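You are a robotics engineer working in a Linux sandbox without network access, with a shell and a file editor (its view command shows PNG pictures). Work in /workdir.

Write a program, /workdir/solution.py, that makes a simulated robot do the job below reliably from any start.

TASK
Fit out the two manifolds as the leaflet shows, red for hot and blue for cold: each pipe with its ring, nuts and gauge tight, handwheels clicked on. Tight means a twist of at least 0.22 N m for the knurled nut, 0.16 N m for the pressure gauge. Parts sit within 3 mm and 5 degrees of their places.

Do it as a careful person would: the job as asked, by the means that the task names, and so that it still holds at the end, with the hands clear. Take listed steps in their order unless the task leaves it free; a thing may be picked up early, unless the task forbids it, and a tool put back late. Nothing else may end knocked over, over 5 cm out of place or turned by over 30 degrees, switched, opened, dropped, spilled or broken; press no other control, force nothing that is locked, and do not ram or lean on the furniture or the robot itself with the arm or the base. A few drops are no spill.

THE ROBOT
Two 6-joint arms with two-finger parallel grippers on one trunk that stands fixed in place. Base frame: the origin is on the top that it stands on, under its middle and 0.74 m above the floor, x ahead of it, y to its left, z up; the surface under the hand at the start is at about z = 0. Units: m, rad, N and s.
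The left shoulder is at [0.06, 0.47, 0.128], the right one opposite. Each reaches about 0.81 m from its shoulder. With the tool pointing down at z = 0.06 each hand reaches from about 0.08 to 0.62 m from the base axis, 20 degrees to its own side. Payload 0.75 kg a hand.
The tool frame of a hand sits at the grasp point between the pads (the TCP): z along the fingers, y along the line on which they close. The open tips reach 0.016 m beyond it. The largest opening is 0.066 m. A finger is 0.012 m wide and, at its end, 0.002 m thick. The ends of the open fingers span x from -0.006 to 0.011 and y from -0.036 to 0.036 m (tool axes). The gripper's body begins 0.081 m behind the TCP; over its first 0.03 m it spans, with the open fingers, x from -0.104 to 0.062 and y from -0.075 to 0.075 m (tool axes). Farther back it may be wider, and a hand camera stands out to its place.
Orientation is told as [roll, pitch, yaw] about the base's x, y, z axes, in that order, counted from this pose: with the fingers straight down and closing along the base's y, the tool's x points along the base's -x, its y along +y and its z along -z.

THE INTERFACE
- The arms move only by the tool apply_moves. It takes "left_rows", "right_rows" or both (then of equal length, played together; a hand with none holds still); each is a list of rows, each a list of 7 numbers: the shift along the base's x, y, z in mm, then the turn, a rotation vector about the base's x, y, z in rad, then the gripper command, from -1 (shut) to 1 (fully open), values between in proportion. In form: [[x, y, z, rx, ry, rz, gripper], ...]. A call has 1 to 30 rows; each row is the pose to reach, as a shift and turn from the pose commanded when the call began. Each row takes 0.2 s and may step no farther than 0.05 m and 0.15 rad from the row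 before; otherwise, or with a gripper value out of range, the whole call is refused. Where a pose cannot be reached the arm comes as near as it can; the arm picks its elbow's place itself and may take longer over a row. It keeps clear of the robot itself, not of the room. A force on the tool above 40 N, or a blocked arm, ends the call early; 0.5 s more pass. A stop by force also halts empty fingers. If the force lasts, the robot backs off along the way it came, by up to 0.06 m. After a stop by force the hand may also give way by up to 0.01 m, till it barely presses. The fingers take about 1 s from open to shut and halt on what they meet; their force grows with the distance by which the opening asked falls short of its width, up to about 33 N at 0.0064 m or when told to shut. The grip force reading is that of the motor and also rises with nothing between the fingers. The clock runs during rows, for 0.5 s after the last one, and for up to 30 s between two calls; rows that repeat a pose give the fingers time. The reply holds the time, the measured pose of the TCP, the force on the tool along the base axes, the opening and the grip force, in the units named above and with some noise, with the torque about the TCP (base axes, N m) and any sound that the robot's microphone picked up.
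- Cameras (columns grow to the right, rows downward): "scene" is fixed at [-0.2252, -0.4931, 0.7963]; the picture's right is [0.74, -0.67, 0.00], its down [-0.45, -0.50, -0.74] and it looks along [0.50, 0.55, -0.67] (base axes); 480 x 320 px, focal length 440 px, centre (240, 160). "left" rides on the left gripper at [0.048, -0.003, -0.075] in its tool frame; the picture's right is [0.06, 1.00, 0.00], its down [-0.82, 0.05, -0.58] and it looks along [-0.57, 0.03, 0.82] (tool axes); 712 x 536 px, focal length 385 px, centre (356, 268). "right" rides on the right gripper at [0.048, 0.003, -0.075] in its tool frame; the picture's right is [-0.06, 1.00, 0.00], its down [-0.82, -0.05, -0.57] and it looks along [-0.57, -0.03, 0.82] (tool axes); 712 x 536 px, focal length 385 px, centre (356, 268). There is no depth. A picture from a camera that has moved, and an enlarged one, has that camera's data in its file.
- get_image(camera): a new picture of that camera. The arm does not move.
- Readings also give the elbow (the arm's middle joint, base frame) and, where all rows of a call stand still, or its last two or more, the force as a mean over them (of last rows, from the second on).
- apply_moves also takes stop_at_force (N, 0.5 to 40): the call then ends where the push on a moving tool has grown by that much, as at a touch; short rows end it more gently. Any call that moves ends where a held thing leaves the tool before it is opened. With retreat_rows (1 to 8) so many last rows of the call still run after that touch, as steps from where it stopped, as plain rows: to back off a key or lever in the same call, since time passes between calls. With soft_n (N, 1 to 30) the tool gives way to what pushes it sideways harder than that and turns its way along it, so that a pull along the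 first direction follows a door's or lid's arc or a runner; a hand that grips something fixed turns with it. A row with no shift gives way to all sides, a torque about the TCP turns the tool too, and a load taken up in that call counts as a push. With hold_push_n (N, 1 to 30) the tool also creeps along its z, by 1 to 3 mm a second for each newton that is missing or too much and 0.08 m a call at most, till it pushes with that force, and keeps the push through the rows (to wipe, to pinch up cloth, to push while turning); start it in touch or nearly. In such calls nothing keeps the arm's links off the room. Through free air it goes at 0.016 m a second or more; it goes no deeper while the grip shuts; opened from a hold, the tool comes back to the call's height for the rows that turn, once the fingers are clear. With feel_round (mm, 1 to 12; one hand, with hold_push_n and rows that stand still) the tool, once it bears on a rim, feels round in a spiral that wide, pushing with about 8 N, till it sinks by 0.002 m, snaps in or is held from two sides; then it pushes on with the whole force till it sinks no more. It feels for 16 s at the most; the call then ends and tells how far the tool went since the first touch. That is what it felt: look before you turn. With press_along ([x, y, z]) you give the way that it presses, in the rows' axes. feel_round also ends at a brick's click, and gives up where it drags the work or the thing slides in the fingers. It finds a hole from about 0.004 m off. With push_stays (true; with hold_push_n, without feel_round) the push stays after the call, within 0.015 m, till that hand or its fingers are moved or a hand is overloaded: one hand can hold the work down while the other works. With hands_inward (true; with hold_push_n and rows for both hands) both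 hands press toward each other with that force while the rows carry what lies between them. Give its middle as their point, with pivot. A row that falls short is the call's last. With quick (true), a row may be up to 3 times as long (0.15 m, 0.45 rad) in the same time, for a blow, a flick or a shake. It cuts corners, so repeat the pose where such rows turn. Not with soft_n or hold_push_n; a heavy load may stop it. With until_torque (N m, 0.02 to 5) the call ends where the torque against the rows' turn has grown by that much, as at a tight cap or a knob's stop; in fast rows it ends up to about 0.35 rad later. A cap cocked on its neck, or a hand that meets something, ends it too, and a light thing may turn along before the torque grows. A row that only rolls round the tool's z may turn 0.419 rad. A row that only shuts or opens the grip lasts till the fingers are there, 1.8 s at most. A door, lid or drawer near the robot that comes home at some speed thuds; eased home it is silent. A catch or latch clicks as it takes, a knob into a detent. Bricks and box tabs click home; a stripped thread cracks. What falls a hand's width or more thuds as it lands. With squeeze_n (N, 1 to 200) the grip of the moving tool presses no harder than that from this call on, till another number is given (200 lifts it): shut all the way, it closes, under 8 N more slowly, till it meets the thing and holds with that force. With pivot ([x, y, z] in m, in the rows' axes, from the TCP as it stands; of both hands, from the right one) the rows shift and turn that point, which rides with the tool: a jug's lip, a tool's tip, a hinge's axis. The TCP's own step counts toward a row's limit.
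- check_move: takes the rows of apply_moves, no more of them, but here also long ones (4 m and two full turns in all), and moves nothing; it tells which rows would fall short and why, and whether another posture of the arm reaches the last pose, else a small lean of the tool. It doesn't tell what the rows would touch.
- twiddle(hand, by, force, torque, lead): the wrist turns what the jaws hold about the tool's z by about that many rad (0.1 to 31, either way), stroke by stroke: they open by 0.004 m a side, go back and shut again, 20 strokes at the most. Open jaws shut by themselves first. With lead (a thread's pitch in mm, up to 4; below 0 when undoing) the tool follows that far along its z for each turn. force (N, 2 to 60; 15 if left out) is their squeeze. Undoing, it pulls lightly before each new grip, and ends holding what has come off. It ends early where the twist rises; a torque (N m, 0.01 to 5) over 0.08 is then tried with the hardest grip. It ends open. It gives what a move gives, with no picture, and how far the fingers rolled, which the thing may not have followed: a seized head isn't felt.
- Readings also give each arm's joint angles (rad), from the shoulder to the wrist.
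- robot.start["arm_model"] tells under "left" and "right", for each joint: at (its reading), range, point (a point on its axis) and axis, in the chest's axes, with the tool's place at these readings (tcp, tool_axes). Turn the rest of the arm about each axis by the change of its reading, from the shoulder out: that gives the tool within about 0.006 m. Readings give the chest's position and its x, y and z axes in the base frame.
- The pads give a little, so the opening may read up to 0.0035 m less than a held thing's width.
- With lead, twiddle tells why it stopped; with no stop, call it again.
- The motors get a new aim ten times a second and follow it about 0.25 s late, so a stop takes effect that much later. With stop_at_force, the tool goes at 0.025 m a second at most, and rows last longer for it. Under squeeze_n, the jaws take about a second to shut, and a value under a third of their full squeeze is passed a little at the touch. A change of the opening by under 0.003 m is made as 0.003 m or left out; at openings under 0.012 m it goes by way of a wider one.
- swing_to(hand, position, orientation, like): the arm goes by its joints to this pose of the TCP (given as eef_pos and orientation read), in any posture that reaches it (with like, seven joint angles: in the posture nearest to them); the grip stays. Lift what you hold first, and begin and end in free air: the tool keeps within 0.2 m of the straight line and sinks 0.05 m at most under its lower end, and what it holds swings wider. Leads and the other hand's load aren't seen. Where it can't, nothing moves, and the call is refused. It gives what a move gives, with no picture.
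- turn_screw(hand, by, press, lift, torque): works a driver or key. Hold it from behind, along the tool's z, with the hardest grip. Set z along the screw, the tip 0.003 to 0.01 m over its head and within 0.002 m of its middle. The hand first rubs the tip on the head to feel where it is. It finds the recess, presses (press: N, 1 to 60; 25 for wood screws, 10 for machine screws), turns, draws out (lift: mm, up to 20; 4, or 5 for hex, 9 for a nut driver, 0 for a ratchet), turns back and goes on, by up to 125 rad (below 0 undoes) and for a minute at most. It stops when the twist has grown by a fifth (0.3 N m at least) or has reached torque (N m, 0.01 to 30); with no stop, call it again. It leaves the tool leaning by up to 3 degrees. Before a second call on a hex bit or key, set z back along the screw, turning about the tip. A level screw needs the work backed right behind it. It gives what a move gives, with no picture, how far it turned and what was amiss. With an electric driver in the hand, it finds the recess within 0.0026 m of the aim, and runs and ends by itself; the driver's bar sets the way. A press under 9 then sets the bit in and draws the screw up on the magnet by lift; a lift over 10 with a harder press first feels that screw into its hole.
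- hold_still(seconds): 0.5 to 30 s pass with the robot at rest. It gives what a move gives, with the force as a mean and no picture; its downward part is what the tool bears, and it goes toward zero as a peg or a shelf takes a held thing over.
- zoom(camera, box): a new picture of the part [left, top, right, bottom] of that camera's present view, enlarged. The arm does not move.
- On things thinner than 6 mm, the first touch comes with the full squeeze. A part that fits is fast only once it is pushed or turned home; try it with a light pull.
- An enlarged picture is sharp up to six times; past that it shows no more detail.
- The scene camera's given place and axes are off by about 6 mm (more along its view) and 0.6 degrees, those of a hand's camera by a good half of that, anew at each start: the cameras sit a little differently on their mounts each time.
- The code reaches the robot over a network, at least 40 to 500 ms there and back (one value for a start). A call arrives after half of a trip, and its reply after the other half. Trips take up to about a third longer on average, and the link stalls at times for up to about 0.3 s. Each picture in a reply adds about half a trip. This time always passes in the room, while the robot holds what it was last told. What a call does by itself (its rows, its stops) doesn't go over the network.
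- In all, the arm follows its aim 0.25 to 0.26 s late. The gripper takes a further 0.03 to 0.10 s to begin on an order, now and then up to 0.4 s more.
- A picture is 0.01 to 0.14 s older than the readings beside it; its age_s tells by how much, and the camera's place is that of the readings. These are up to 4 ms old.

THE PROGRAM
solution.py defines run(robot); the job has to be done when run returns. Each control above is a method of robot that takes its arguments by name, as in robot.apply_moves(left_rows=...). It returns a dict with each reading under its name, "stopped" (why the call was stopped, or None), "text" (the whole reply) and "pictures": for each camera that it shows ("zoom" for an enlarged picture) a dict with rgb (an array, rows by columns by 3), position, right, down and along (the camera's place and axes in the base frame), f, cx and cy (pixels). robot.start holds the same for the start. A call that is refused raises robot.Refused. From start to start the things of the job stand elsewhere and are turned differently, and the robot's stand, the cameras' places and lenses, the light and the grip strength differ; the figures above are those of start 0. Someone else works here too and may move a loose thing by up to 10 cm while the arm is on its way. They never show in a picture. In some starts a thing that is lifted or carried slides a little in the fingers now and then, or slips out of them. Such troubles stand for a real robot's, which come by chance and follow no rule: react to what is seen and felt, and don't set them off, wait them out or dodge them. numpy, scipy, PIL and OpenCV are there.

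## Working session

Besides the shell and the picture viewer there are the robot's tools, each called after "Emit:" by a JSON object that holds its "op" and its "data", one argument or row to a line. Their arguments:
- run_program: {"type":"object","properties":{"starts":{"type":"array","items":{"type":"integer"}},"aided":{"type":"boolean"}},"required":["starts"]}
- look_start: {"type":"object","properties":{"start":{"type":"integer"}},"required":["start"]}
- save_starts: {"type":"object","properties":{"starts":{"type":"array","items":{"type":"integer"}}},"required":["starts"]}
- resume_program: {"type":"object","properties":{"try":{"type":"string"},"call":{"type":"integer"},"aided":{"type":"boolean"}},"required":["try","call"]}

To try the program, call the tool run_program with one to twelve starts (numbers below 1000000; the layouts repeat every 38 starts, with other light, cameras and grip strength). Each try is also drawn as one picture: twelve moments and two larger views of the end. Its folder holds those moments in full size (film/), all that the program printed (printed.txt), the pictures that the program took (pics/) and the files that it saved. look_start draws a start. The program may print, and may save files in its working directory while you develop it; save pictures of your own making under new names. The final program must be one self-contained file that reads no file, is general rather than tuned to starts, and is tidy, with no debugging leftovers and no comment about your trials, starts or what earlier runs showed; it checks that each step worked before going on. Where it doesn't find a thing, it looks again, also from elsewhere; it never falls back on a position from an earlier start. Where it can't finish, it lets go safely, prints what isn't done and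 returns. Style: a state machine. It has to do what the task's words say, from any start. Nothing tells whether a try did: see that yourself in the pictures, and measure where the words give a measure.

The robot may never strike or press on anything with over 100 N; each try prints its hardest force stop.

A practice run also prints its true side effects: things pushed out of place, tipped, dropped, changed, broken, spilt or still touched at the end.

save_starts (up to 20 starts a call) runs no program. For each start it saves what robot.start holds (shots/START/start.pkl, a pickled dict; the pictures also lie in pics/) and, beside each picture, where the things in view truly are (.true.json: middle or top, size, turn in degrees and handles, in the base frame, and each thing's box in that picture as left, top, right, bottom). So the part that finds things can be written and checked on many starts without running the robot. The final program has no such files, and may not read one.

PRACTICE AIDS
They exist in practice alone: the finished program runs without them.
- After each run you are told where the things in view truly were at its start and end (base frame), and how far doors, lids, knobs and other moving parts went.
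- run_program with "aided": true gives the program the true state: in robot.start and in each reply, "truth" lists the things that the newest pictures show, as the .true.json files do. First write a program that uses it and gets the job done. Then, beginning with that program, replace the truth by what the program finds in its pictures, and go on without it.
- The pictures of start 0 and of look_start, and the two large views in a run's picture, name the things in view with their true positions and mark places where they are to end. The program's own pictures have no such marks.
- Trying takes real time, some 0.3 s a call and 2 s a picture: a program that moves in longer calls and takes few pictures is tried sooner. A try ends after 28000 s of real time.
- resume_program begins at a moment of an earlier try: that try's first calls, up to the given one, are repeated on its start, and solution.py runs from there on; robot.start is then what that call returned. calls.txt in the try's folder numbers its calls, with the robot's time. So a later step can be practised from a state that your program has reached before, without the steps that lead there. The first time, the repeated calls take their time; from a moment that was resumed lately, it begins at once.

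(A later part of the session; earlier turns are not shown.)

View /workdir/runs/004_start0/film.png

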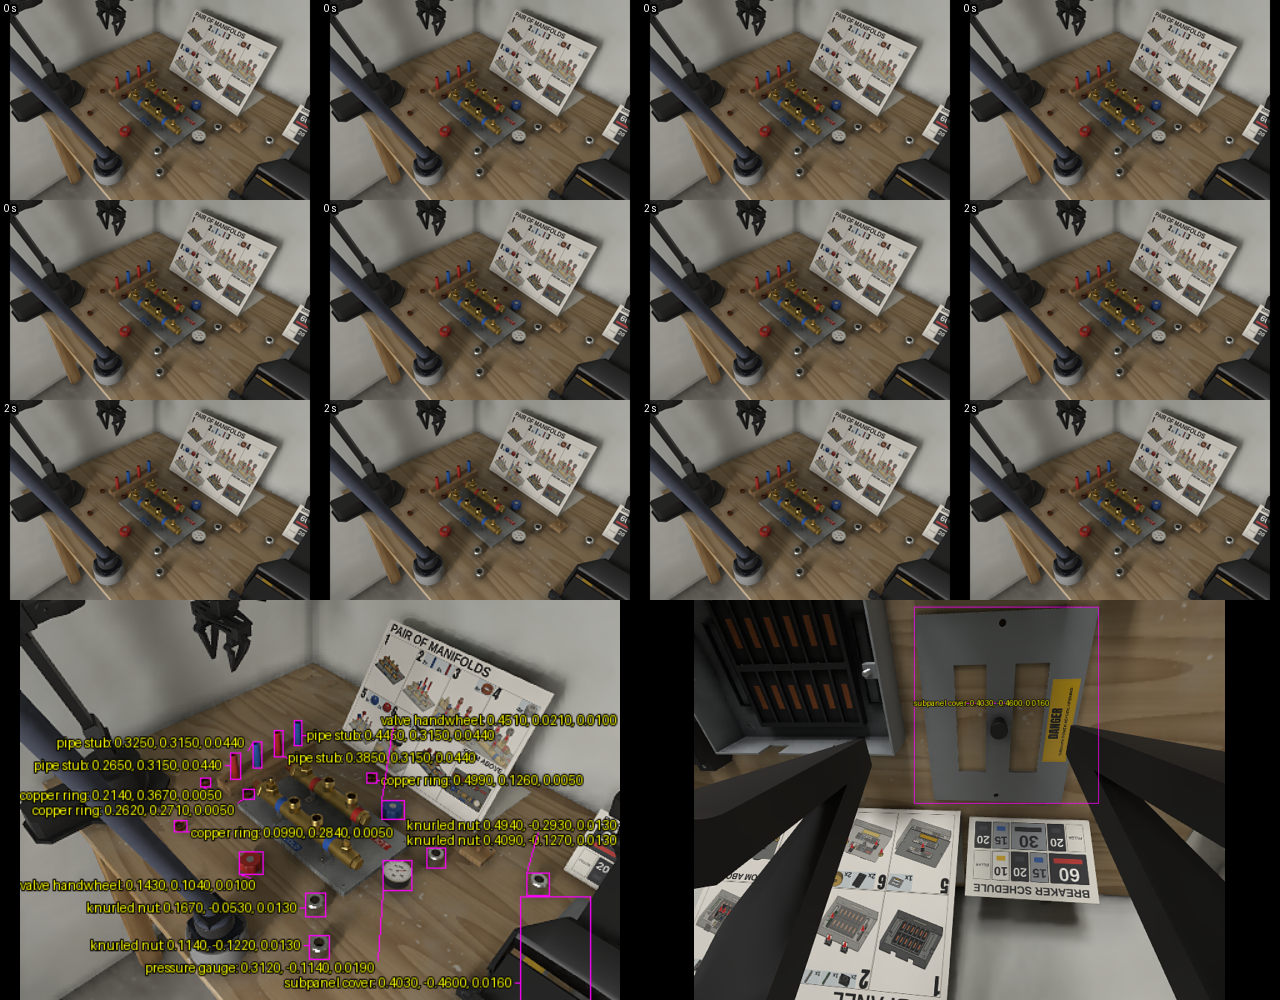

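```bash
cd /workdir; cat > solution.py <<'E'
import numpy as np
from PIL import Image
def tile(robot,x0,y0,nx,ny,name):
    w,h=81,54
    rows=[]
    for j in range(ny):
        rows.append(np.hstack([robot.zoom(camera="scene", box=[x0+i*w,y0+j*h,x0+(i+1)*w,y0+(j+1)*h])['pictures']['zoom']['rgb'] for i in range(nx)]))
    Image.fromarray(np.vstack(rows)).save(name)
def run(robot):
    tile(robot,220,10,3,3,'leaf.png')
    tile(robot,150,90,3,3,'man.png')
E
```

```text
(no output)
```

Emit:
{"op": "run_program", "data": {
  "starts": [0]
}}

```text
start 0: the program ran to its end; ended at 8 s after 18 calls; force stops 0; side effects: none; picture: runs/005_start0/film.png
truly, at the start (base frame, m): pipe stub middle [0.265, 0.315, 0.044], turned -90.0 degrees; copper ring middle [0.214, 0.367, 0.005], turned -176.0 degrees; pipe stub middle [0.385, 0.315, 0.044], turned -90.0 degrees; copper ring middle [0.262, 0.271, 0.005], turned -174.0 degrees; pipe stub middle [0.445, 0.315, 0.044], turned -90.0 degrees; copper ring middle [0.099, 0.284, 0.005], turned 104.0 degrees; pipe stub middle [0.325, 0.315, 0.044], turned -90.0 degrees; copper ring middle [0.499, 0.126, 0.005], turned -166.0 degrees; knurled nut middle [0.114, -0.122, 0.013], turned -5.0 degrees; knurled nut middle [0.409, -0.127, 0.013], turned -133.0 degrees; knurled nut middle [0.167, -0.053, 0.013], turned -20.0 degrees; knurled nut middle [0.494, -0.293, 0.013], turned 101.0 degrees; valve handwheel middle [0.143, 0.104, 0.01], turned 97.0 degrees; valve handwheel middle [0.451, 0.021, 0.01], turned -101.0 degrees; pressure gauge middle [0.312, -0.114, 0.019], turned 99.0 degrees; subpanel cover middle [0.403, -0.46, 0.016], turned -180.0 degrees
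truly, at the end (base frame, m): pipe stub middle [0.265, 0.315, 0.044], turned -90.0 degrees; copper ring middle [0.214, 0.367, 0.005], turned -176.0 degrees; pipe stub middle [0.385, 0.315, 0.044], turned -90.0 degrees; copper ring middle [0.262, 0.271, 0.005], turned -174.0 degrees; pipe stub middle [0.445, 0.315, 0.044], turned -90.0 degrees; copper ring middle [0.099, 0.284, 0.005], turned 104.0 degrees; pipe stub middle [0.325, 0.315, 0.044], turned -90.0 degrees; copper ring middle [0.499, 0.126, 0.005], turned -166.0 degrees; knurled nut middle [0.114, -0.122, 0.013], turned -5.0 degrees; knurled nut middle [0.409, -0.127, 0.013], turned -133.0 degrees; knurled nut middle [0.167, -0.053, 0.013], turned -20.0 degrees; knurled nut middle [0.494, -0.293, 0.013], turned 101.0 degrees; valve handwheel middle [0.143, 0.104, 0.01], turned 97.0 degrees; valve handwheel middle [0.451, 0.021, 0.01], turned -101.0 degrees; pressure gauge middle [0.312, -0.114, 0.019], turned 99.0 degrees; subpanel cover middle [0.403, -0.46, 0.016], turned -180.0 degrees
```

View /workdir/runs/005_start0/leaf.png

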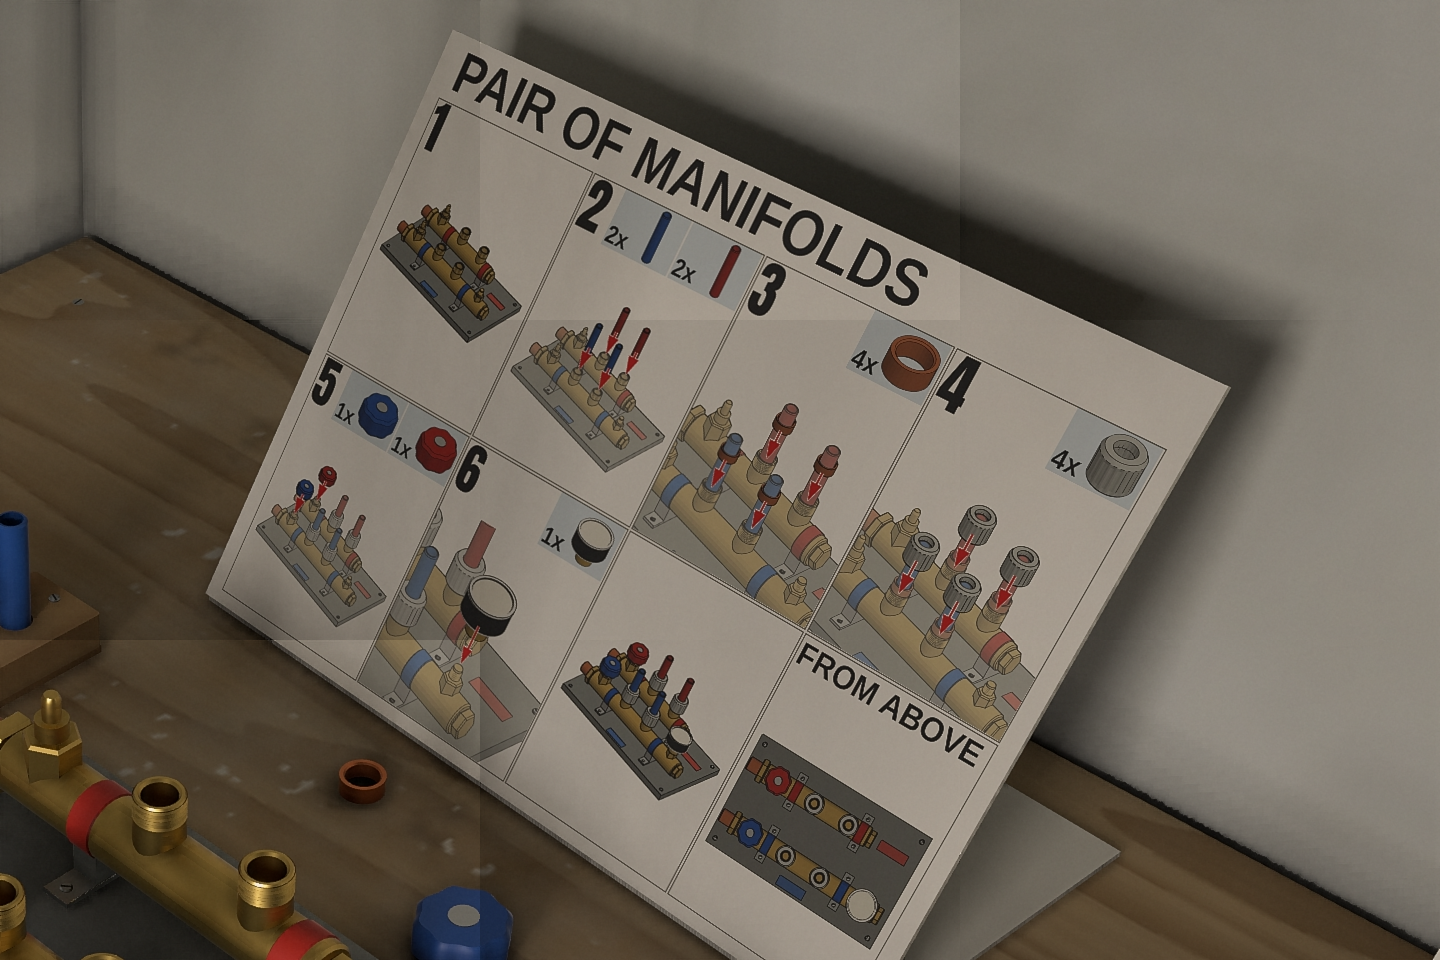

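View /workdir/runs/005_start0/man.png

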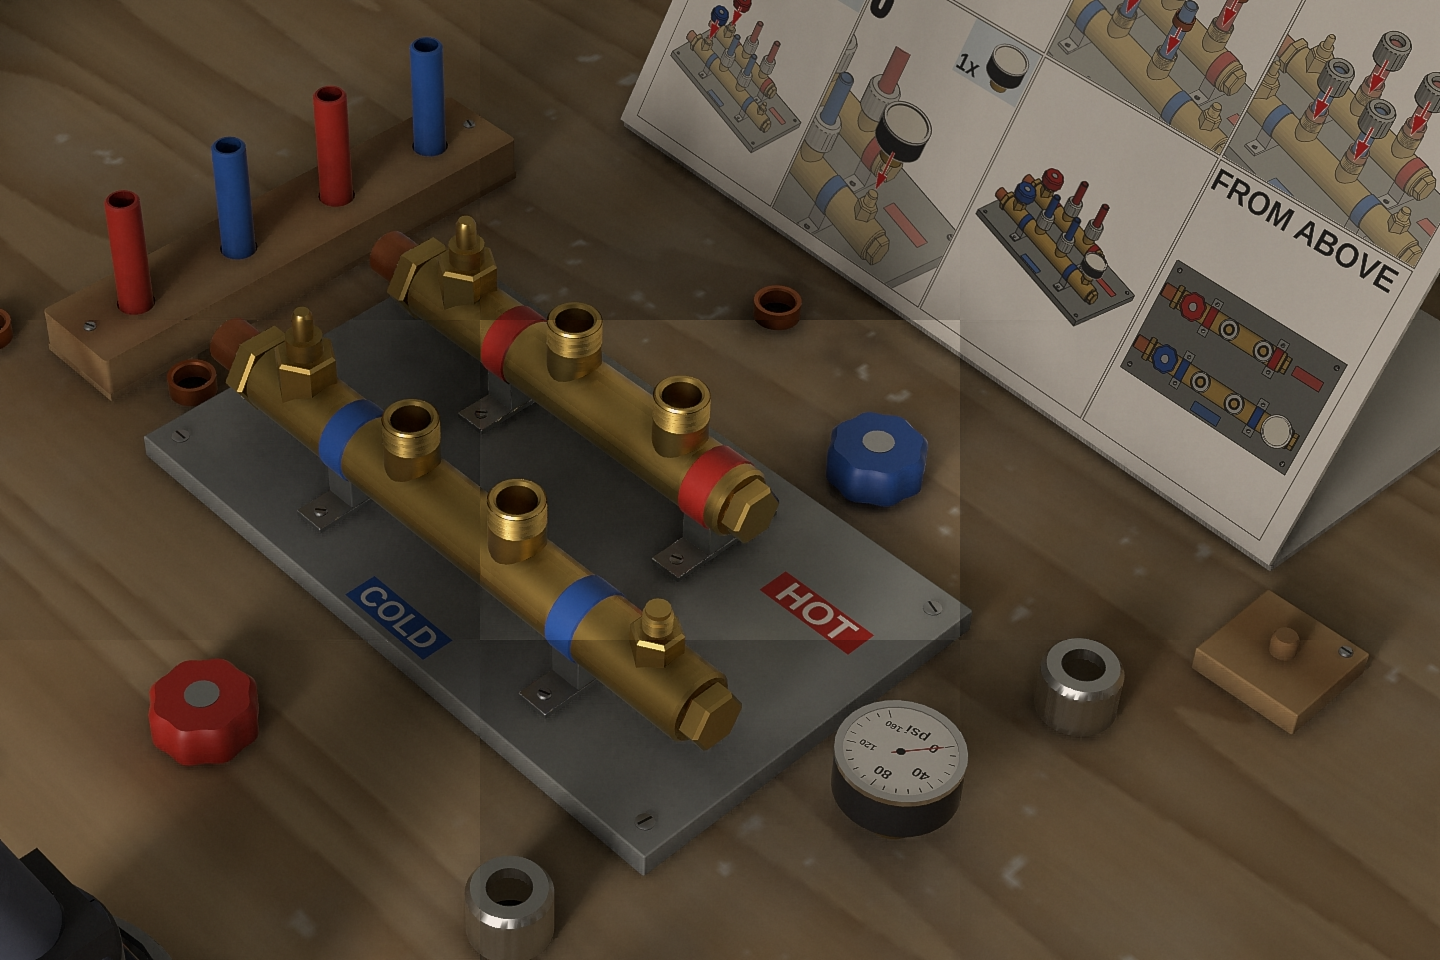

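```bash
cd /workdir; cat > solution.py <<'E'
import numpy as np, time, os, pickle
from scipy.spatial.transform import Rotation as Rot
def run(robot):
    print(os.getcwd(), os.listdir('.'), os.cpu_count())
    t=time.time()
    def go(d,rv=(0,0,0),g=1,n=8,**kw):
        t=time.time()
        rows=[list(np.array(d)*(i+1)/n)+list(np.array(rv)*(i+1)/n)+[g] for i in range(n)]
        r=robot.apply_moves(left_rows=rows,**kw)
        print(round(time.time()-t,2),list(r['pictures']),r['time'],r['left_eef_pos'],r['left_orientation'],r['left_joint angles'],r['left_wrist_force'])
        return r
    r=go([-80,-260,-30])
    print(r['text']); print(r.keys())
    t=time.time(); r=robot.get_image(camera='left'); print(time.time()-t, r['text'], r.keys())
    t=time.time(); r=robot.hold_still(seconds=0.5); print(time.time()-t, r['text'], r.keys())
    for i in range(4): go([1,0,0],n=1)
    for i in range(4): go([-1,0,0],n=1)
    t=time.time(); r=robot.check_move(left_rows=[[0,-300,0,0,0,0,1]]); print(time.time()-t, r['text'], r.keys())
    t=time.time(); r=robot.swing_to(hand='left',position=[0.24,0.14,0.2],orientation=[0,0,-0.8]); print(time.time()-t, r['text'], r.keys())
    t=time.time(); r=robot.get_image(camera='left'); print(time.time()-t)
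    t=time.time(); r=robot.zoom(camera='left',box=[178,0,534,268]); print(time.time()-t)
    t=time.time(); r=robot.zoom(camera='scene',box=[180,120,300,200]); print(time.time()-t)
    t=time.time(); a=np.random.rand(1000,1000); a@a; print(time.time()-t)
E
```

```text
(no output)
```

Emit:
{"op": "run_program", "data": {
  "starts": [0]
}}

```text
start 0: the program ran to its end; ended at 15 s after 16 calls; force stops 0; side effects: none; picture: runs/006_start0/film.png
truly, at the start (base frame, m): pipe stub middle [0.265, 0.315, 0.044], turned -90.0 degrees; copper ring middle [0.214, 0.367, 0.005], turned -176.0 degrees; pipe stub middle [0.385, 0.315, 0.044], turned -90.0 degrees; copper ring middle [0.262, 0.271, 0.005], turned -174.0 degrees; pipe stub middle [0.445, 0.315, 0.044], turned -90.0 degrees; copper ring middle [0.099, 0.284, 0.005], turned 104.0 degrees; pipe stub middle [0.325, 0.315, 0.044], turned -90.0 degrees; copper ring middle [0.499, 0.126, 0.005], turned -166.0 degrees; knurled nut middle [0.114, -0.122, 0.013], turned -5.0 degrees; knurled nut middle [0.409, -0.127, 0.013], turned -133.0 degrees; knurled nut middle [0.167, -0.053, 0.013], turned -20.0 degrees; knurled nut middle [0.494, -0.293, 0.013], turned 101.0 degrees; valve handwheel middle [0.143, 0.104, 0.01], turned 97.0 degrees; valve handwheel middle [0.451, 0.021, 0.01], turned -101.0 degrees; pressure gauge middle [0.312, -0.114, 0.019], turned 99.0 degrees; subpanel cover middle [0.403, -0.46, 0.016], turned -180.0 degrees
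truly, at the end (base frame, m): pipe stub middle [0.265, 0.315, 0.044], turned -90.0 degrees; copper ring middle [0.214, 0.367, 0.005], turned -176.0 degrees; pipe stub middle [0.385, 0.315, 0.044], turned -90.0 degrees; copper ring middle [0.262, 0.271, 0.005], turned -174.0 degrees; pipe stub middle [0.445, 0.315, 0.044], turned -90.0 degrees; copper ring middle [0.099, 0.284, 0.005], turned 104.0 degrees; pipe stub middle [0.325, 0.315, 0.044], turned -90.0 degrees; copper ring middle [0.499, 0.126, 0.005], turned -166.0 degrees; knurled nut middle [0.114, -0.122, 0.013], turned -5.0 degrees; knurled nut middle [0.409, -0.127, 0.013], turned -133.0 degrees; knurled nut middle [0.167, -0.053, 0.013], turned -20.0 degrees; knurled nut middle [0.494, -0.293, 0.013], turned 101.0 degrees; valve handwheel middle [0.143, 0.104, 0.01], turned 97.0 degrees; valve handwheel middle [0.451, 0.021, 0.01], turned -101.0 degrees; pressure gauge middle [0.312, -0.114, 0.019], turned 99.0 degrees; subpanel cover middle [0.403, -0.46, 0.016], turned -180.0 degrees
osition', 'chest axes', 'pictures'])
0.75 [] 4.9 [0.2459, 0.142, 0.2226] [0.016, 0.004, -0.002] [1.058, 0.068, 0.0, 1.504, -0.003, 1.583, 1.054] [-8.4, 11.5, -7.7]
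0.77 [] 5.8 [0.2461, 0.1418, 0.2228] [0.016, 0.004, -0.002] [1.058, 0.07, 0.0, 1.504, -0.003, 1.583, 1.054] [-7.6, 11.7, -7.2]
1.31 [] 6.8 [0.2464, 0.142, 0.2226] [0.016, 0.004, 0.0] [1.056, 0.07, 0.0, 1.503, -0.003, 1.583, 1.054] [-6.8, 10.6, -5.5]
0.77 [] 7.8 [0.2486, 0.1423, 0.2218] [0.017, 0.005, 0.0] [1.051, 0.075, 0.0, 1.501, -0.003, 1.585, 1.049] [-8.0, 12.4, -6.6]
0.76 [] 8.7 [0.2488, 0.1422, 0.2219] [0.016, 0.005, 0.0] [1.051, 0.075, 0.0, 1.499, -0.003, 1.585, 1.049] [-6.0, 9.5, -5.3]
0.76 [] 9.7 [0.2488, 0.1421, 0.222] [0.016, 0.005, 0.0] [1.051, 0.075, 0.0, 1.499, -0.003, 1.585, 1.049] [-3.2, 6.1, -2.9]
0.79 [] 10.7 [0.2478, 0.1412, 0.2221] [0.016, 0.004, -0.002] [1.054, 0.075, 0.0, 1.499, -0.003, 1.585, 1.051] [-0.4, 3.7, -1.3]
0.78 [] 11.6 [0.2476, 0.1411, 0.2221] [0.016, 0.004, -0.002] [1.054, 0.075, 0.0, 1.499, -0.003, 1.585, 1.052] [-0.6, 2.9, -0.6]
0.8418803215026855 left hand would fall short: row 1 (row 1: the arm is stretched; short by 0.136 m and 0.0 rad; no clear posture reaches the last pose from here) dict_keys(['stopped', 'text', 'left hand would fall short', 'pictures'])
1.302708625793457 time: 13.4
left_eef_pos: [0.2413, 0.14, 0.1932]
left_orientation: [0.007, 0.018, -0.794]
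left_wrist_force: [4.6, -8.2, 6.2]
left_wrist_torque: [0.3, 0.08, 0.01]
left_grip_width: 0.0659
left_gripper_force: 0.0
left_joint angles: [1.07, 0.075, 0.0, 1.595, -0.002, 1.492, 0.276]
left_elbow: [0.0988, 0.3979, 0.4231]
right_eef_pos: [0.3002, -0.4701, 0.326]
right_orientation: [0.004, 0.009, -0.005]
right_wrist_force: [0.5, -0.7, 0.7]
right_wrist_torque: [-0.05, 0.03, 0.03]
right_grip_width: 0.0659
right_gripper_force: 0.0
right_joint angles: [-0.003, -0.337, 0.0, 1.585, 0.003, 1.901, 0.002]
right_elbow: [0.0169, -0.4701, 0.4308]
chest position: [0.0, -0.0, 0.1281]
chest axes: [[1.0, 0.0, 0.0], [0.0, 1.0, 0.0], [0.0, 0.0, 1.0]] dict_keys(['stopped', 'text', 'time', 'left_eef_pos', 'left_orientation', 'left_wrist_force', 'left_wrist_torque', 'left_grip_width', 'left_gripper_force', 'left_joint angles', 'left_elbow', 'right_eef_pos', 'right_orientation', 'right_wrist_force', 'right_wrist_torque', 'right_grip_width', 'right_gripper_force', 'right_joint angles', 'right_elbow', 'chest position', 'chest axes', 'pictures'])
1.4110057353973389
1.1908624172210693
0.7094104290008545
0.04624366760253906
```

```bash
cd /workdir; d=$(ls -d runs/* | tail -1); cat $d/printed.txt; ls $d/pics; cat $d/calls.txt
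```

```text
/workdir/runs/006_start0 ['.link', 'solution.py', 'printed.txt', 'pics'] 2
2.07 [] 2.3 [0.2452, 0.1444, 0.2221] [0.017, 0.005, -0.002] [1.054, 0.063, 0.0, 1.513, -0.003, 1.583, 1.052] [-6.8, 11.5, -7.6]
time: 2.3
left_eef_pos: [0.2452, 0.1444, 0.2221]
left_orientation: [0.017, 0.005, -0.002]
left_wrist_force: [-6.8, 11.5, -7.6]
left_wrist_torque: [-0.04, 0.02, -0.01]
left_grip_width: 0.0659
left_gripper_force: 0.0
left_joint angles: [1.054, 0.063, 0.0, 1.513, -0.003, 1.583, 1.052]
left_elbow: [0.099, 0.4021, 0.424]
right_eef_pos: [0.3003, -0.4702, 0.3261]
right_orientation: [0.002, 0.007, -0.005]
right_wrist_force: [0.8, 1.2, 0.4]
right_wrist_torque: [-0.07, 0.02, -0.07]
right_grip_width: 0.0659
right_gripper_force: 0.0
right_joint angles: [-0.003, -0.335, 0.0, 1.585, 0.002, 1.901, 0.002]
right_elbow: [0.0169, -0.4701, 0.4308]
left joints allow a turn about the tool's z of: [4.014, -1.92]
chest position: [0.0, -0.0, 0.1281]
chest axes: [[1.0, 0.0, 0.0], [0.0, 1.0, 0.0], [0.0, 0.0, 1.0]]
dict_keys(['stopped', 'text', 'time', 'left_eef_pos', 'left_orientation', 'left_wrist_force', 'left_wrist_torque', 'left_grip_width', 'left_gripper_force', 'left_joint angles', 'left_elbow', 'right_eef_pos', 'right_orientation', 'right_wrist_force', 'right_wrist_torque', 'right_grip_width', 'right_gripper_force', 'right_joint angles', 'right_elbow', "left joints allow a turn about the tool's z of", 'chest position', 'chest axes', 'pictures'])
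1.5059585571289062 taken dict_keys(['stopped', 'text', 'taken', 'pictures'])
1.0020623207092285 time: 3.9
left_eef_pos: [0.2451, 0.1432, 0.2223]
left_orientation: [0.017, 0.005, -0.002]
left_wrist_force: [-5.8, 11.3, -5.6]
left_mean force: [-5.73, 11.96, -6.08]
left_wrist_torque: [-0.02, 0.04, -0.02]
left_grip_width: 0.0659
left_gripper_force: 0.1
left_joint angles: [1.058, 0.065, 0.0, 1.51, -0.003, 1.583, 1.054]
left_elbow: [0.099, 0.401, 0.424]
right_eef_pos: [0.3003, -0.4702, 0.3261]
right_orientation: [0.002, 0.007, -0.005]
right_wrist_force: [1.1, 1.0, 0.5]
right_mean force: [0.57, 1.21, 0.69]
right_wrist_torque: [-0.06, 0.03, -0.03]
right_grip_width: 0.0659
right_gripper_force: 0.0
right_joint angles: [-0.003, -0.335, 0.0, 1.585, 0.002, 1.901, 0.002]
right_elbow: [0.0169, -0.4701, 0.4308]
chest position: [0.0, -0.0, 0.1281]
chest axes: [[1.0, 0.0, 0.0], [0.0, 1.0, 0.0], [0.0, 0.0, 1.0]] dict_keys(['stopped', 'text', 'time', 'left_eef_pos', 'left_orientation', 'left_wrist_force', 'left_mean force', 'left_wrist_torque', 'left_grip_width', 'left_gripper_force', 'left_joint angles', 'left_elbow', 'right_eef_pos', 'right_orientation', 'right_wrist_force', 'right_mean force', 'right_wrist_torque', 'right_grip_width', 'right_gripper_force', 'right_joint angles', 'right_elbow', 'chest position', 'chest axes', 'pictures'])
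0.75 [] 4.9 [0.2459, 0.142, 0.2226] [0.016, 0.004, -0.002] [1.058, 0.068, 0.0, 1.504, -0.003, 1.583, 1.054] [-8.4, 11.5, -7.7]
0.77 [] 5.8 [0.2461, 0.1418, 0.2228] [0.016, 0.004, -0.002] [1.058, 0.07, 0.0, 1.504, -0.003, 1.583, 1.054] [-7.6, 11.7, -7.2]
1.31 [] 6.8 [0.2464, 0.142, 0.2226] [0.016, 0.004, 0.0] [1.056, 0.07, 0.0, 1.503, -0.003, 1.583, 1.054] [-6.8, 10.6, -5.5]
0.77 [] 7.8 [0.2486, 0.1423, 0.2218] [0.017, 0.005, 0.0] [1.051, 0.075, 0.0, 1.501, -0.003, 1.585, 1.049] [-8.0, 12.4, -6.6]
0.76 [] 8.7 [0.2488, 0.1422, 0.2219] [0.016, 0.005, 0.0] [1.051, 0.075, 0.0, 1.499, -0.003, 1.585, 1.049] [-6.0, 9.5, -5.3]
0.76 [] 9.7 [0.2488, 0.1421, 0.222] [0.016, 0.005, 0.0] [1.051, 0.075, 0.0, 1.499, -0.003, 1.585, 1.049] [-3.2, 6.1, -2.9]
0.79 [] 10.7 [0.2478, 0.1412, 0.2221] [0.016, 0.004, -0.002] [1.054, 0.075, 0.0, 1.499, -0.003, 1.585, 1.051] [-0.4, 3.7, -1.3]
0.78 [] 11.6 [0.2476, 0.1411, 0.2221] [0.016, 0.004, -0.002] [1.054, 0.075, 0.0, 1.499, -0.003, 1.585, 1.052] [-0.6, 2.9, -0.6]
0.8418803215026855 left hand would fall short: row 1 (row 1: the arm is stretched; short by 0.136 m and 0.0 rad; no clear posture reaches the last pose from here) dict_keys(['stopped', 'text', 'left hand would fall short', 'pictures'])
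1.302708625793457 time: 13.4
left_eef_pos: [0.2413, 0.14, 0.1932]
left_orientation: [0.007, 0.018, -0.794]
left_wrist_force: [4.6, -8.2, 6.2]
left_wrist_torque: [0.3, 0.08, 0.01]
left_grip_width: 0.0659
left_gripper_force: 0.0
left_joint angles: [1.07, 0.075, 0.0, 1.595, -0.002, 1.492, 0.276]
left_elbow: [0.0988, 0.3979, 0.4231]
right_eef_pos: [0.3002, -0.4701, 0.326]
right_orientation: [0.004, 0.009, -0.005]
right_wrist_force: [0.5, -0.7, 0.7]
right_wrist_torque: [-0.05, 0.03, 0.03]
right_grip_width: 0.0659
right_gripper_force: 0.0
right_joint angles: [-0.003, -0.337, 0.0, 1.585, 0.003, 1.901, 0.002]
right_elbow: [0.0169, -0.4701, 0.4308]
chest position: [0.0, -0.0, 0.1281]
chest axes: [[1.0, 0.0, 0.0], [0.0, 1.0, 0.0], [0.0, 0.0, 1.0]] dict_keys(['stopped', 'text', 'time', 'left_eef_pos', 'left_orientation', 'left_wrist_force', 'left_wrist_torque', 'left_grip_width', 'left_gripper_force', 'left_joint angles', 'left_elbow', 'right_eef_pos', 'right_orientation', 'right_wrist_force', 'right_wrist_torque', 'right_grip_width', 'right_gripper_force', 'right_joint angles', 'right_elbow', 'chest position', 'chest axes', 'pictures'])
1.4110057353973389
1.1908624172210693
0.7094104290008545
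0.04624366760253906
000_left.json
000_left.png
000_right.json
000_right.png
000_scene.json
000_scene.png
002_left.json
002_left.png
016_left.json
016_left.png
017_zoom.json
017_zoom.png
018_zoom.json
018_zoom.png
1 2.3 s apply_moves
2 2.5 s get_image
3 3.9 s hold_still
4 4.9 s apply_moves
5 5.8 s apply_moves
6 6.8 s apply_moves
7 7.8 s apply_moves
8 8.7 s apply_moves
9 9.7 s apply_moves
10 10.7 s apply_moves
11 11.6 s apply_moves
12 11.9 s check_move
13 13.4 s swing_to
14 13.7 s get_image
15 14.1 s zoom
16 14.4 s zoom
```

View /workdir/runs/006_start0/pics/002_left.png

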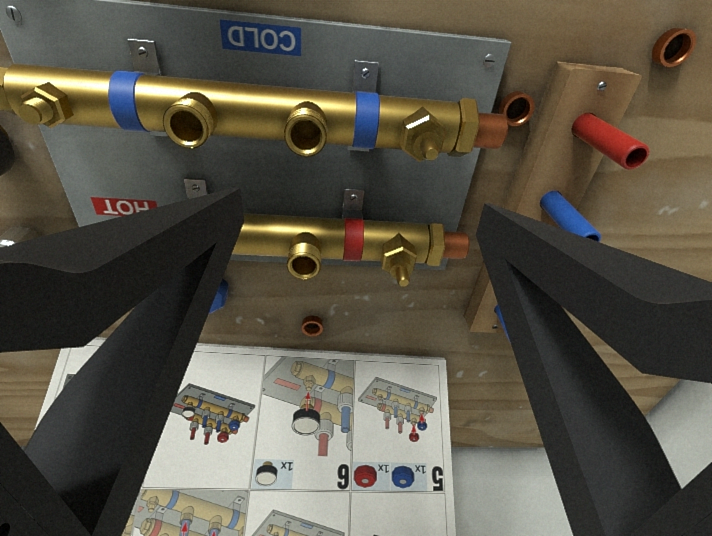

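View /workdir/runs/006_start0/pics/017_zoom.png

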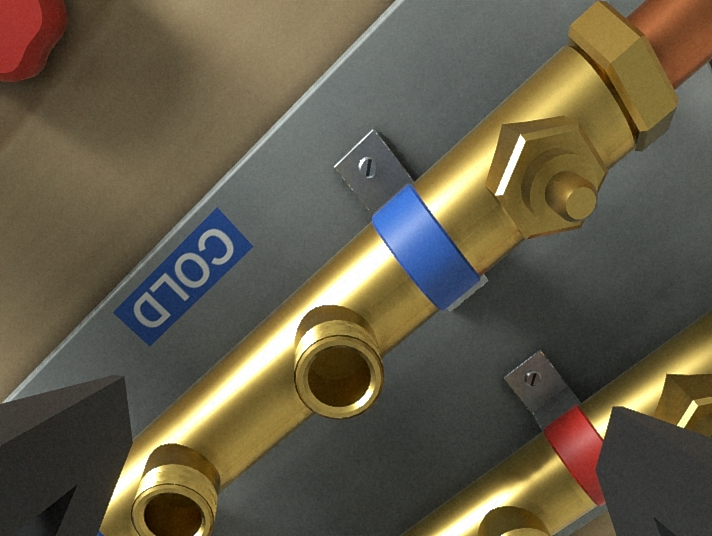

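View /workdir/runs/006_start0/film/11_15s.png

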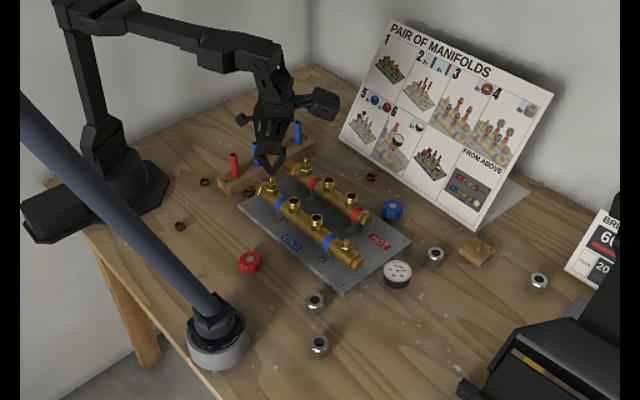

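```bash
cd /workdir; cat > /tmp/a.py <<'E'
import json,pickle,numpy as np
from PIL import Image
for i in range(38):
  t=json.load(open(f'shots/{i}/pics/000_scene.true.json'))['things']
  s=pickle.load(open(f'shots/{i}/start.pkl','rb'))
  p=s['pictures']
  print(i,[(x['centre'][0],x['centre'][1]) for x in t if x['name']=='pipe stub'][:2],[x['yaw'] for x in t if x['name']=='pipe stub'][0],p['scene']['position'].round(2),p['scene']['f'],p['left']['f'],p['right']['f'],np.round(s['left_eef_pos'],2),np.round(s['right_eef_pos'],2), s['arm_model']['left']['point'][0][:2], [ (x['name'],x['centre'],x['size'],x['yaw']) for x in t if 'leaf' in x['name']], set(x['tilt'] for x in t))
ims=[pickle.load(open(f'shots/{i}/start.pkl','rb'))['pictures']['scene']['rgb'] for i in range(12,38)]
ims=[np.array(Image.fromarray(a).resize((384,256))) for a in ims]
ims+= [ims[0]*0]*2
M=np.vstack([np.hstack(ims[r*4:r*4+4]) for r in range(7)])
Image.fromarray(M).save('v/m1.png')
E
python3 /tmp/a.py; python3 -c "
import cv2,scipy,numpy,PIL;print(cv2.__version__,scipy.__version__,numpy.__version__,PIL.__version__)"; which gcc g++ cc; python3 -c "import matplotlib" ; python3 -c "import numba"; python3 -c "import sklearn"; python3 -c "import mujoco"
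```

```text
0 [(0.265, 0.315), (0.385, 0.315)] -90.0 [-0.23 -0.49  0.8 ] 439.6 385.1 385.1 [0.33 0.4  0.25] [ 0.3  -0.47  0.33] [0.06, 0.47] [] {0}
1 [(0.265, 0.315), (0.385, 0.315)] -90.0 [-0.12 -0.52  1.03] 415.0 385.1 385.1 [0.31 0.44 0.35] [ 0.3  -0.47  0.33] [0.06, 0.47] [] {0}
2 [(0.265, 0.415), (0.385, 0.415)] -90.0 [-0.2  -0.65  1.24] 439.6 385.1 385.1 [0.29 0.35 0.33] [ 0.3  -0.47  0.33] [0.06, 0.47] [] {0}
3 [(0.265, 0.315), (0.385, 0.315)] -90.0 [-0.19 -0.58  0.97] 419.2 385.1 385.1 [0.37 0.46 0.31] [ 0.3  -0.47  0.33] [0.06, 0.47] [] {0}
4 [(0.265, 0.365), (0.385, 0.365)] -90.0 [-0.2  -0.58  0.84] 439.6 385.1 385.1 [0.28 0.31 0.34] [ 0.3  -0.47  0.33] [0.06, 0.47] [] {0}
5 [(0.265, 0.465), (0.385, 0.465)] -90.0 [-0.2  -0.52  0.94] 439.6 385.1 385.1 [0.33 0.47 0.28] [ 0.3  -0.47  0.33] [0.06, 0.47] [] {0}
6 [(0.265, 0.365), (0.385, 0.365)] -90.0 [-0.13 -0.56  0.93] 387.9 385.1 385.1 [0.34 0.42 0.31] [ 0.3  -0.47  0.33] [0.06, 0.47] [] {0}
7 [(0.265, 0.415), (0.385, 0.415)] -90.0 [-0.17  0.58  1.02] 386.0 385.1 385.1 [0.27 0.32 0.35] [ 0.3  -0.47  0.33] [0.06, 0.47] [] {0}
8 [(0.265, 0.365), (0.385, 0.365)] -90.0 [-0.26 -0.51  0.82] 439.6 385.1 385.1 [0.33 0.4  0.32] [ 0.3  -0.47  0.33] [0.06, 0.47] [] {0}
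9 [(0.265, 0.365), (0.385, 0.365)] -90.0 [-0.09 -0.48  1.23] 439.6 385.1 385.1 [0.34 0.25 0.27] [ 0.29 -0.01  0.25] [0.06, 0.47] [('leaflet', [0.626, 0.112, 0.133], [0.42, 0.193, 0.265], -86.0)] {0}
10 [(0.265, 0.365), (0.385, 0.365)] -90.0 [-0.07 -0.55  0.93] 389.1 385.1 385.1 [0.31 0.38 0.25] [ 0.3  -0.47  0.33] [0.06, 0.47] [] {0}
11 [(0.265, 0.415), (0.385, 0.415)] -90.0 [-0.22 -0.45  0.95] 439.6 385.1 385.1 [0.33 0.43 0.31] [ 0.3  -0.47  0.33] [0.06, 0.47] [] {0}
12 [(0.265, 0.365), (0.385, 0.365)] -90.0 [-0.22 -0.96  0.96] 439.6 385.1 385.1 [0.35 0.48 0.3 ] [ 0.3  -0.47  0.33] [0.06, 0.47] [] {0}
13 [(0.265, 0.365), (0.385, 0.365)] -90.0 [-0.05 -0.5   0.94] 405.1 385.1 385.1 [0.42 0.36 0.25] [ 0.3  -0.47  0.33] [0.06, 0.47] [('leaflet', [0.653, 0.185, 0.133], [0.42, 0.193, 0.265], -90.0)] {0}
14 [(0.265, 0.365), (0.385, 0.365)] -90.0 [-0.09 -0.64  0.87] 439.6 385.1 385.1 [0.27 0.32 0.34] [ 0.3  -0.47  0.33] [0.06, 0.47] [] {0}
15 [(0.265, 0.365), (0.385, 0.365)] -90.0 [-0.4  -0.71  1.09] 439.6 385.1 385.1 [0.29 0.3  0.3 ] [ 0.3  -0.47  0.33] [0.06, 0.47] [] {0}
16 [(0.265, 0.365), (0.385, 0.365)] -90.0 [-0.17 -0.66  0.88] 439.6 385.1 385.1 [0.34 0.47 0.29] [ 0.3  -0.47  0.33] [0.06, 0.47] [] {0}
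17 [(0.265, 0.365), (0.385, 0.365)] -90.0 [-0.14  0.39  0.94] 290.0 385.1 385.1 [0.31 0.41 0.31] [ 0.3  -0.47  0.33] [0.06, 0.47] [] {0}
18 [(0.265, 0.365), (0.385, 0.365)] -90.0 [-0.22 -0.54  0.91] 430.8 385.1 385.1 [0.26 0.4  0.31] [ 0.3  -0.47  0.33] [0.06, 0.47] [] {0}
19 [(0.265, 0.315), (0.385, 0.315)] -90.0 [-0.27 -0.57  0.79] 409.4 385.1 385.1 [0.39 0.33 0.28] [ 0.3  -0.47  0.33] [0.06, 0.47] [] {0}
20 [(0.265, 0.365), (0.385, 0.365)] -90.0 [-0.19 -0.49  0.93] 394.2 385.1 385.1 [0.35 0.46 0.32] [ 0.3  -0.47  0.33] [0.06, 0.47] [] {0}
21 [(0.265, 0.315), (0.385, 0.315)] -90.0 [-0.2  -0.52  0.96] 397.1 385.1 385.1 [0.29 0.43 0.35] [ 0.3  -0.47  0.33] [0.06, 0.47] [] {0}
22 [(0.265, 0.315), (0.385, 0.315)] -90.0 [-0.13 -0.49  0.95] 361.7 385.1 385.1 [0.35 0.34 0.31] [ 0.3  -0.47  0.33] [0.06, 0.47] [] {0}
23 [(0.265, 0.465), (0.385, 0.465)] -90.0 [-0.1  -0.57  0.89] 423.6 385.1 385.1 [0.34 0.47 0.33] [ 0.3  -0.47  0.33] [0.06, 0.47] [] {0, 54}
24 [(0.265, 0.315), (0.385, 0.315)] -90.0 [ 0.06 -0.05  1.14] 394.0 385.1 385.1 [0.27 0.32 0.37] [ 0.3  -0.47  0.33] [0.06, 0.47] [] {0}
25 [(0.265, 0.465), (0.385, 0.465)] -90.0 [-0.1  -0.42  1.  ] 439.6 385.1 385.1 [0.28 0.31 0.32] [ 0.3  -0.47  0.33] [0.06, 0.47] [] {0}
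26 [(0.265, 0.315), (0.385, 0.315)] -90.0 [-0.19 -0.42  1.02] 423.7 385.1 385.1 [0.36 0.36 0.25] [ 0.3  -0.47  0.33] [0.06, 0.47] [] {0}
27 [(0.265, 0.465), (0.385, 0.465)] -90.0 [-0.2  -0.57  0.84] 396.4 385.1 385.1 [0.32 0.34 0.3 ] [ 0.3  -0.47  0.33] [0.06, 0.47] [] {0}
28 [(0.265, 0.365), (0.385, 0.365)] -90.0 [-0.15 -0.5   0.97] 436.2 385.1 385.1 [0.36 0.37 0.28] [ 0.3  -0.47  0.33] [0.06, 0.47] [] {0}
29 [(0.265, 0.365), (0.385, 0.365)] -90.0 [-0.11 -0.6   0.94] 439.6 385.1 385.1 [0.28 0.42 0.29] [ 0.3  -0.47  0.33] [0.06, 0.47] [] {0}
30 [(0.265, 0.365), (0.385, 0.365)] -90.0 [-0.53 -1.68  1.49] 439.6 385.1 385.1 [0.26 0.33 0.36] [ 0.3  -0.47  0.33] [0.06, 0.47] [] {0}
31 [(0.265, 0.365), (0.385, 0.365)] -90.0 [-0.13 -0.65  0.85] 439.6 385.1 385.1 [0.35 0.47 0.29] [ 0.3  -0.47  0.33] [0.06, 0.47] [] {0}
32 [(0.265, 0.365), (0.385, 0.365)] -90.0 [ 0.04 -0.5   1.03] 427.8 385.1 385.1 [0.26 0.38 0.33] [ 0.3  -0.47  0.33] [0.06, 0.47] [] {0}
33 [(0.265, 0.365), (0.385, 0.365)] -90.0 [-0.06 -0.61  0.99] 414.5 385.1 385.1 [0.32 0.41 0.32] [ 0.3  -0.47  0.33] [0.06, 0.47] [] {0}
34 [(0.265, 0.415), (0.385, 0.415)] -90.0 [-0.2  -0.6   0.92] 439.6 385.1 385.1 [0.28 0.39 0.34] [ 0.3  -0.47  0.33] [0.06, 0.47] [] {0}
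35 [(0.265, 0.365), (0.385, 0.365)] -90.0 [ 0.02 -0.64  0.85] 399.2 385.1 385.1 [0.27 0.32 0.35] [ 0.3  -0.47  0.33] [0.06, 0.47] [] {0}
36 [(0.265, 0.315), (0.385, 0.315)] -90.0 [-0.   -0.73  1.03] 439.6 385.1 385.1 [0.34 0.25 0.25] [ 0.29 -0.04  0.25] [0.06, 0.47] [('leaflet', [0.654, 0.08, 0.133], [0.42, 0.193, 0.265], -90.0)] {0, 130}
37 [(0.265, 0.315), (0.385, 0.315)] -90.0 [ 0.01 -0.5   0.96] 344.3 385.1 385.1 [0.34 0.34 0.3 ] [ 0.3  -0.47  0.33] [0.06, 0.47] [] {0}
4.12.0 1.16.1 2.3.5 12.3.0which: no gcc in (/usr/local/sbin:/usr/local/bin:/usr/sbin:/usr/bin:/sbin:/bin)
which: no g++ in (/usr/local/sbin:/usr/local/bin:/usr/sbin:/usr/bin:/sbin:/bin)
which: no cc in (/usr/local/sbin:/usr/local/bin:/usr/sbin:/usr/bin:/sbin:/bin)
Traceback (most recent call last):
  File "<string>", line 1, in <module>
    import matplotlib
ModuleNotFoundError: No module named 'matplotlib'
Traceback (most recent call last):
  File "<string>", line 1, in <module>
    import numba
ModuleNotFoundError: No module named 'numba'
Traceback (most recent call last):
  File "<string>", line 1, in <module>
    import sklearn
ModuleNotFoundError: No module named 'sklearn'
```

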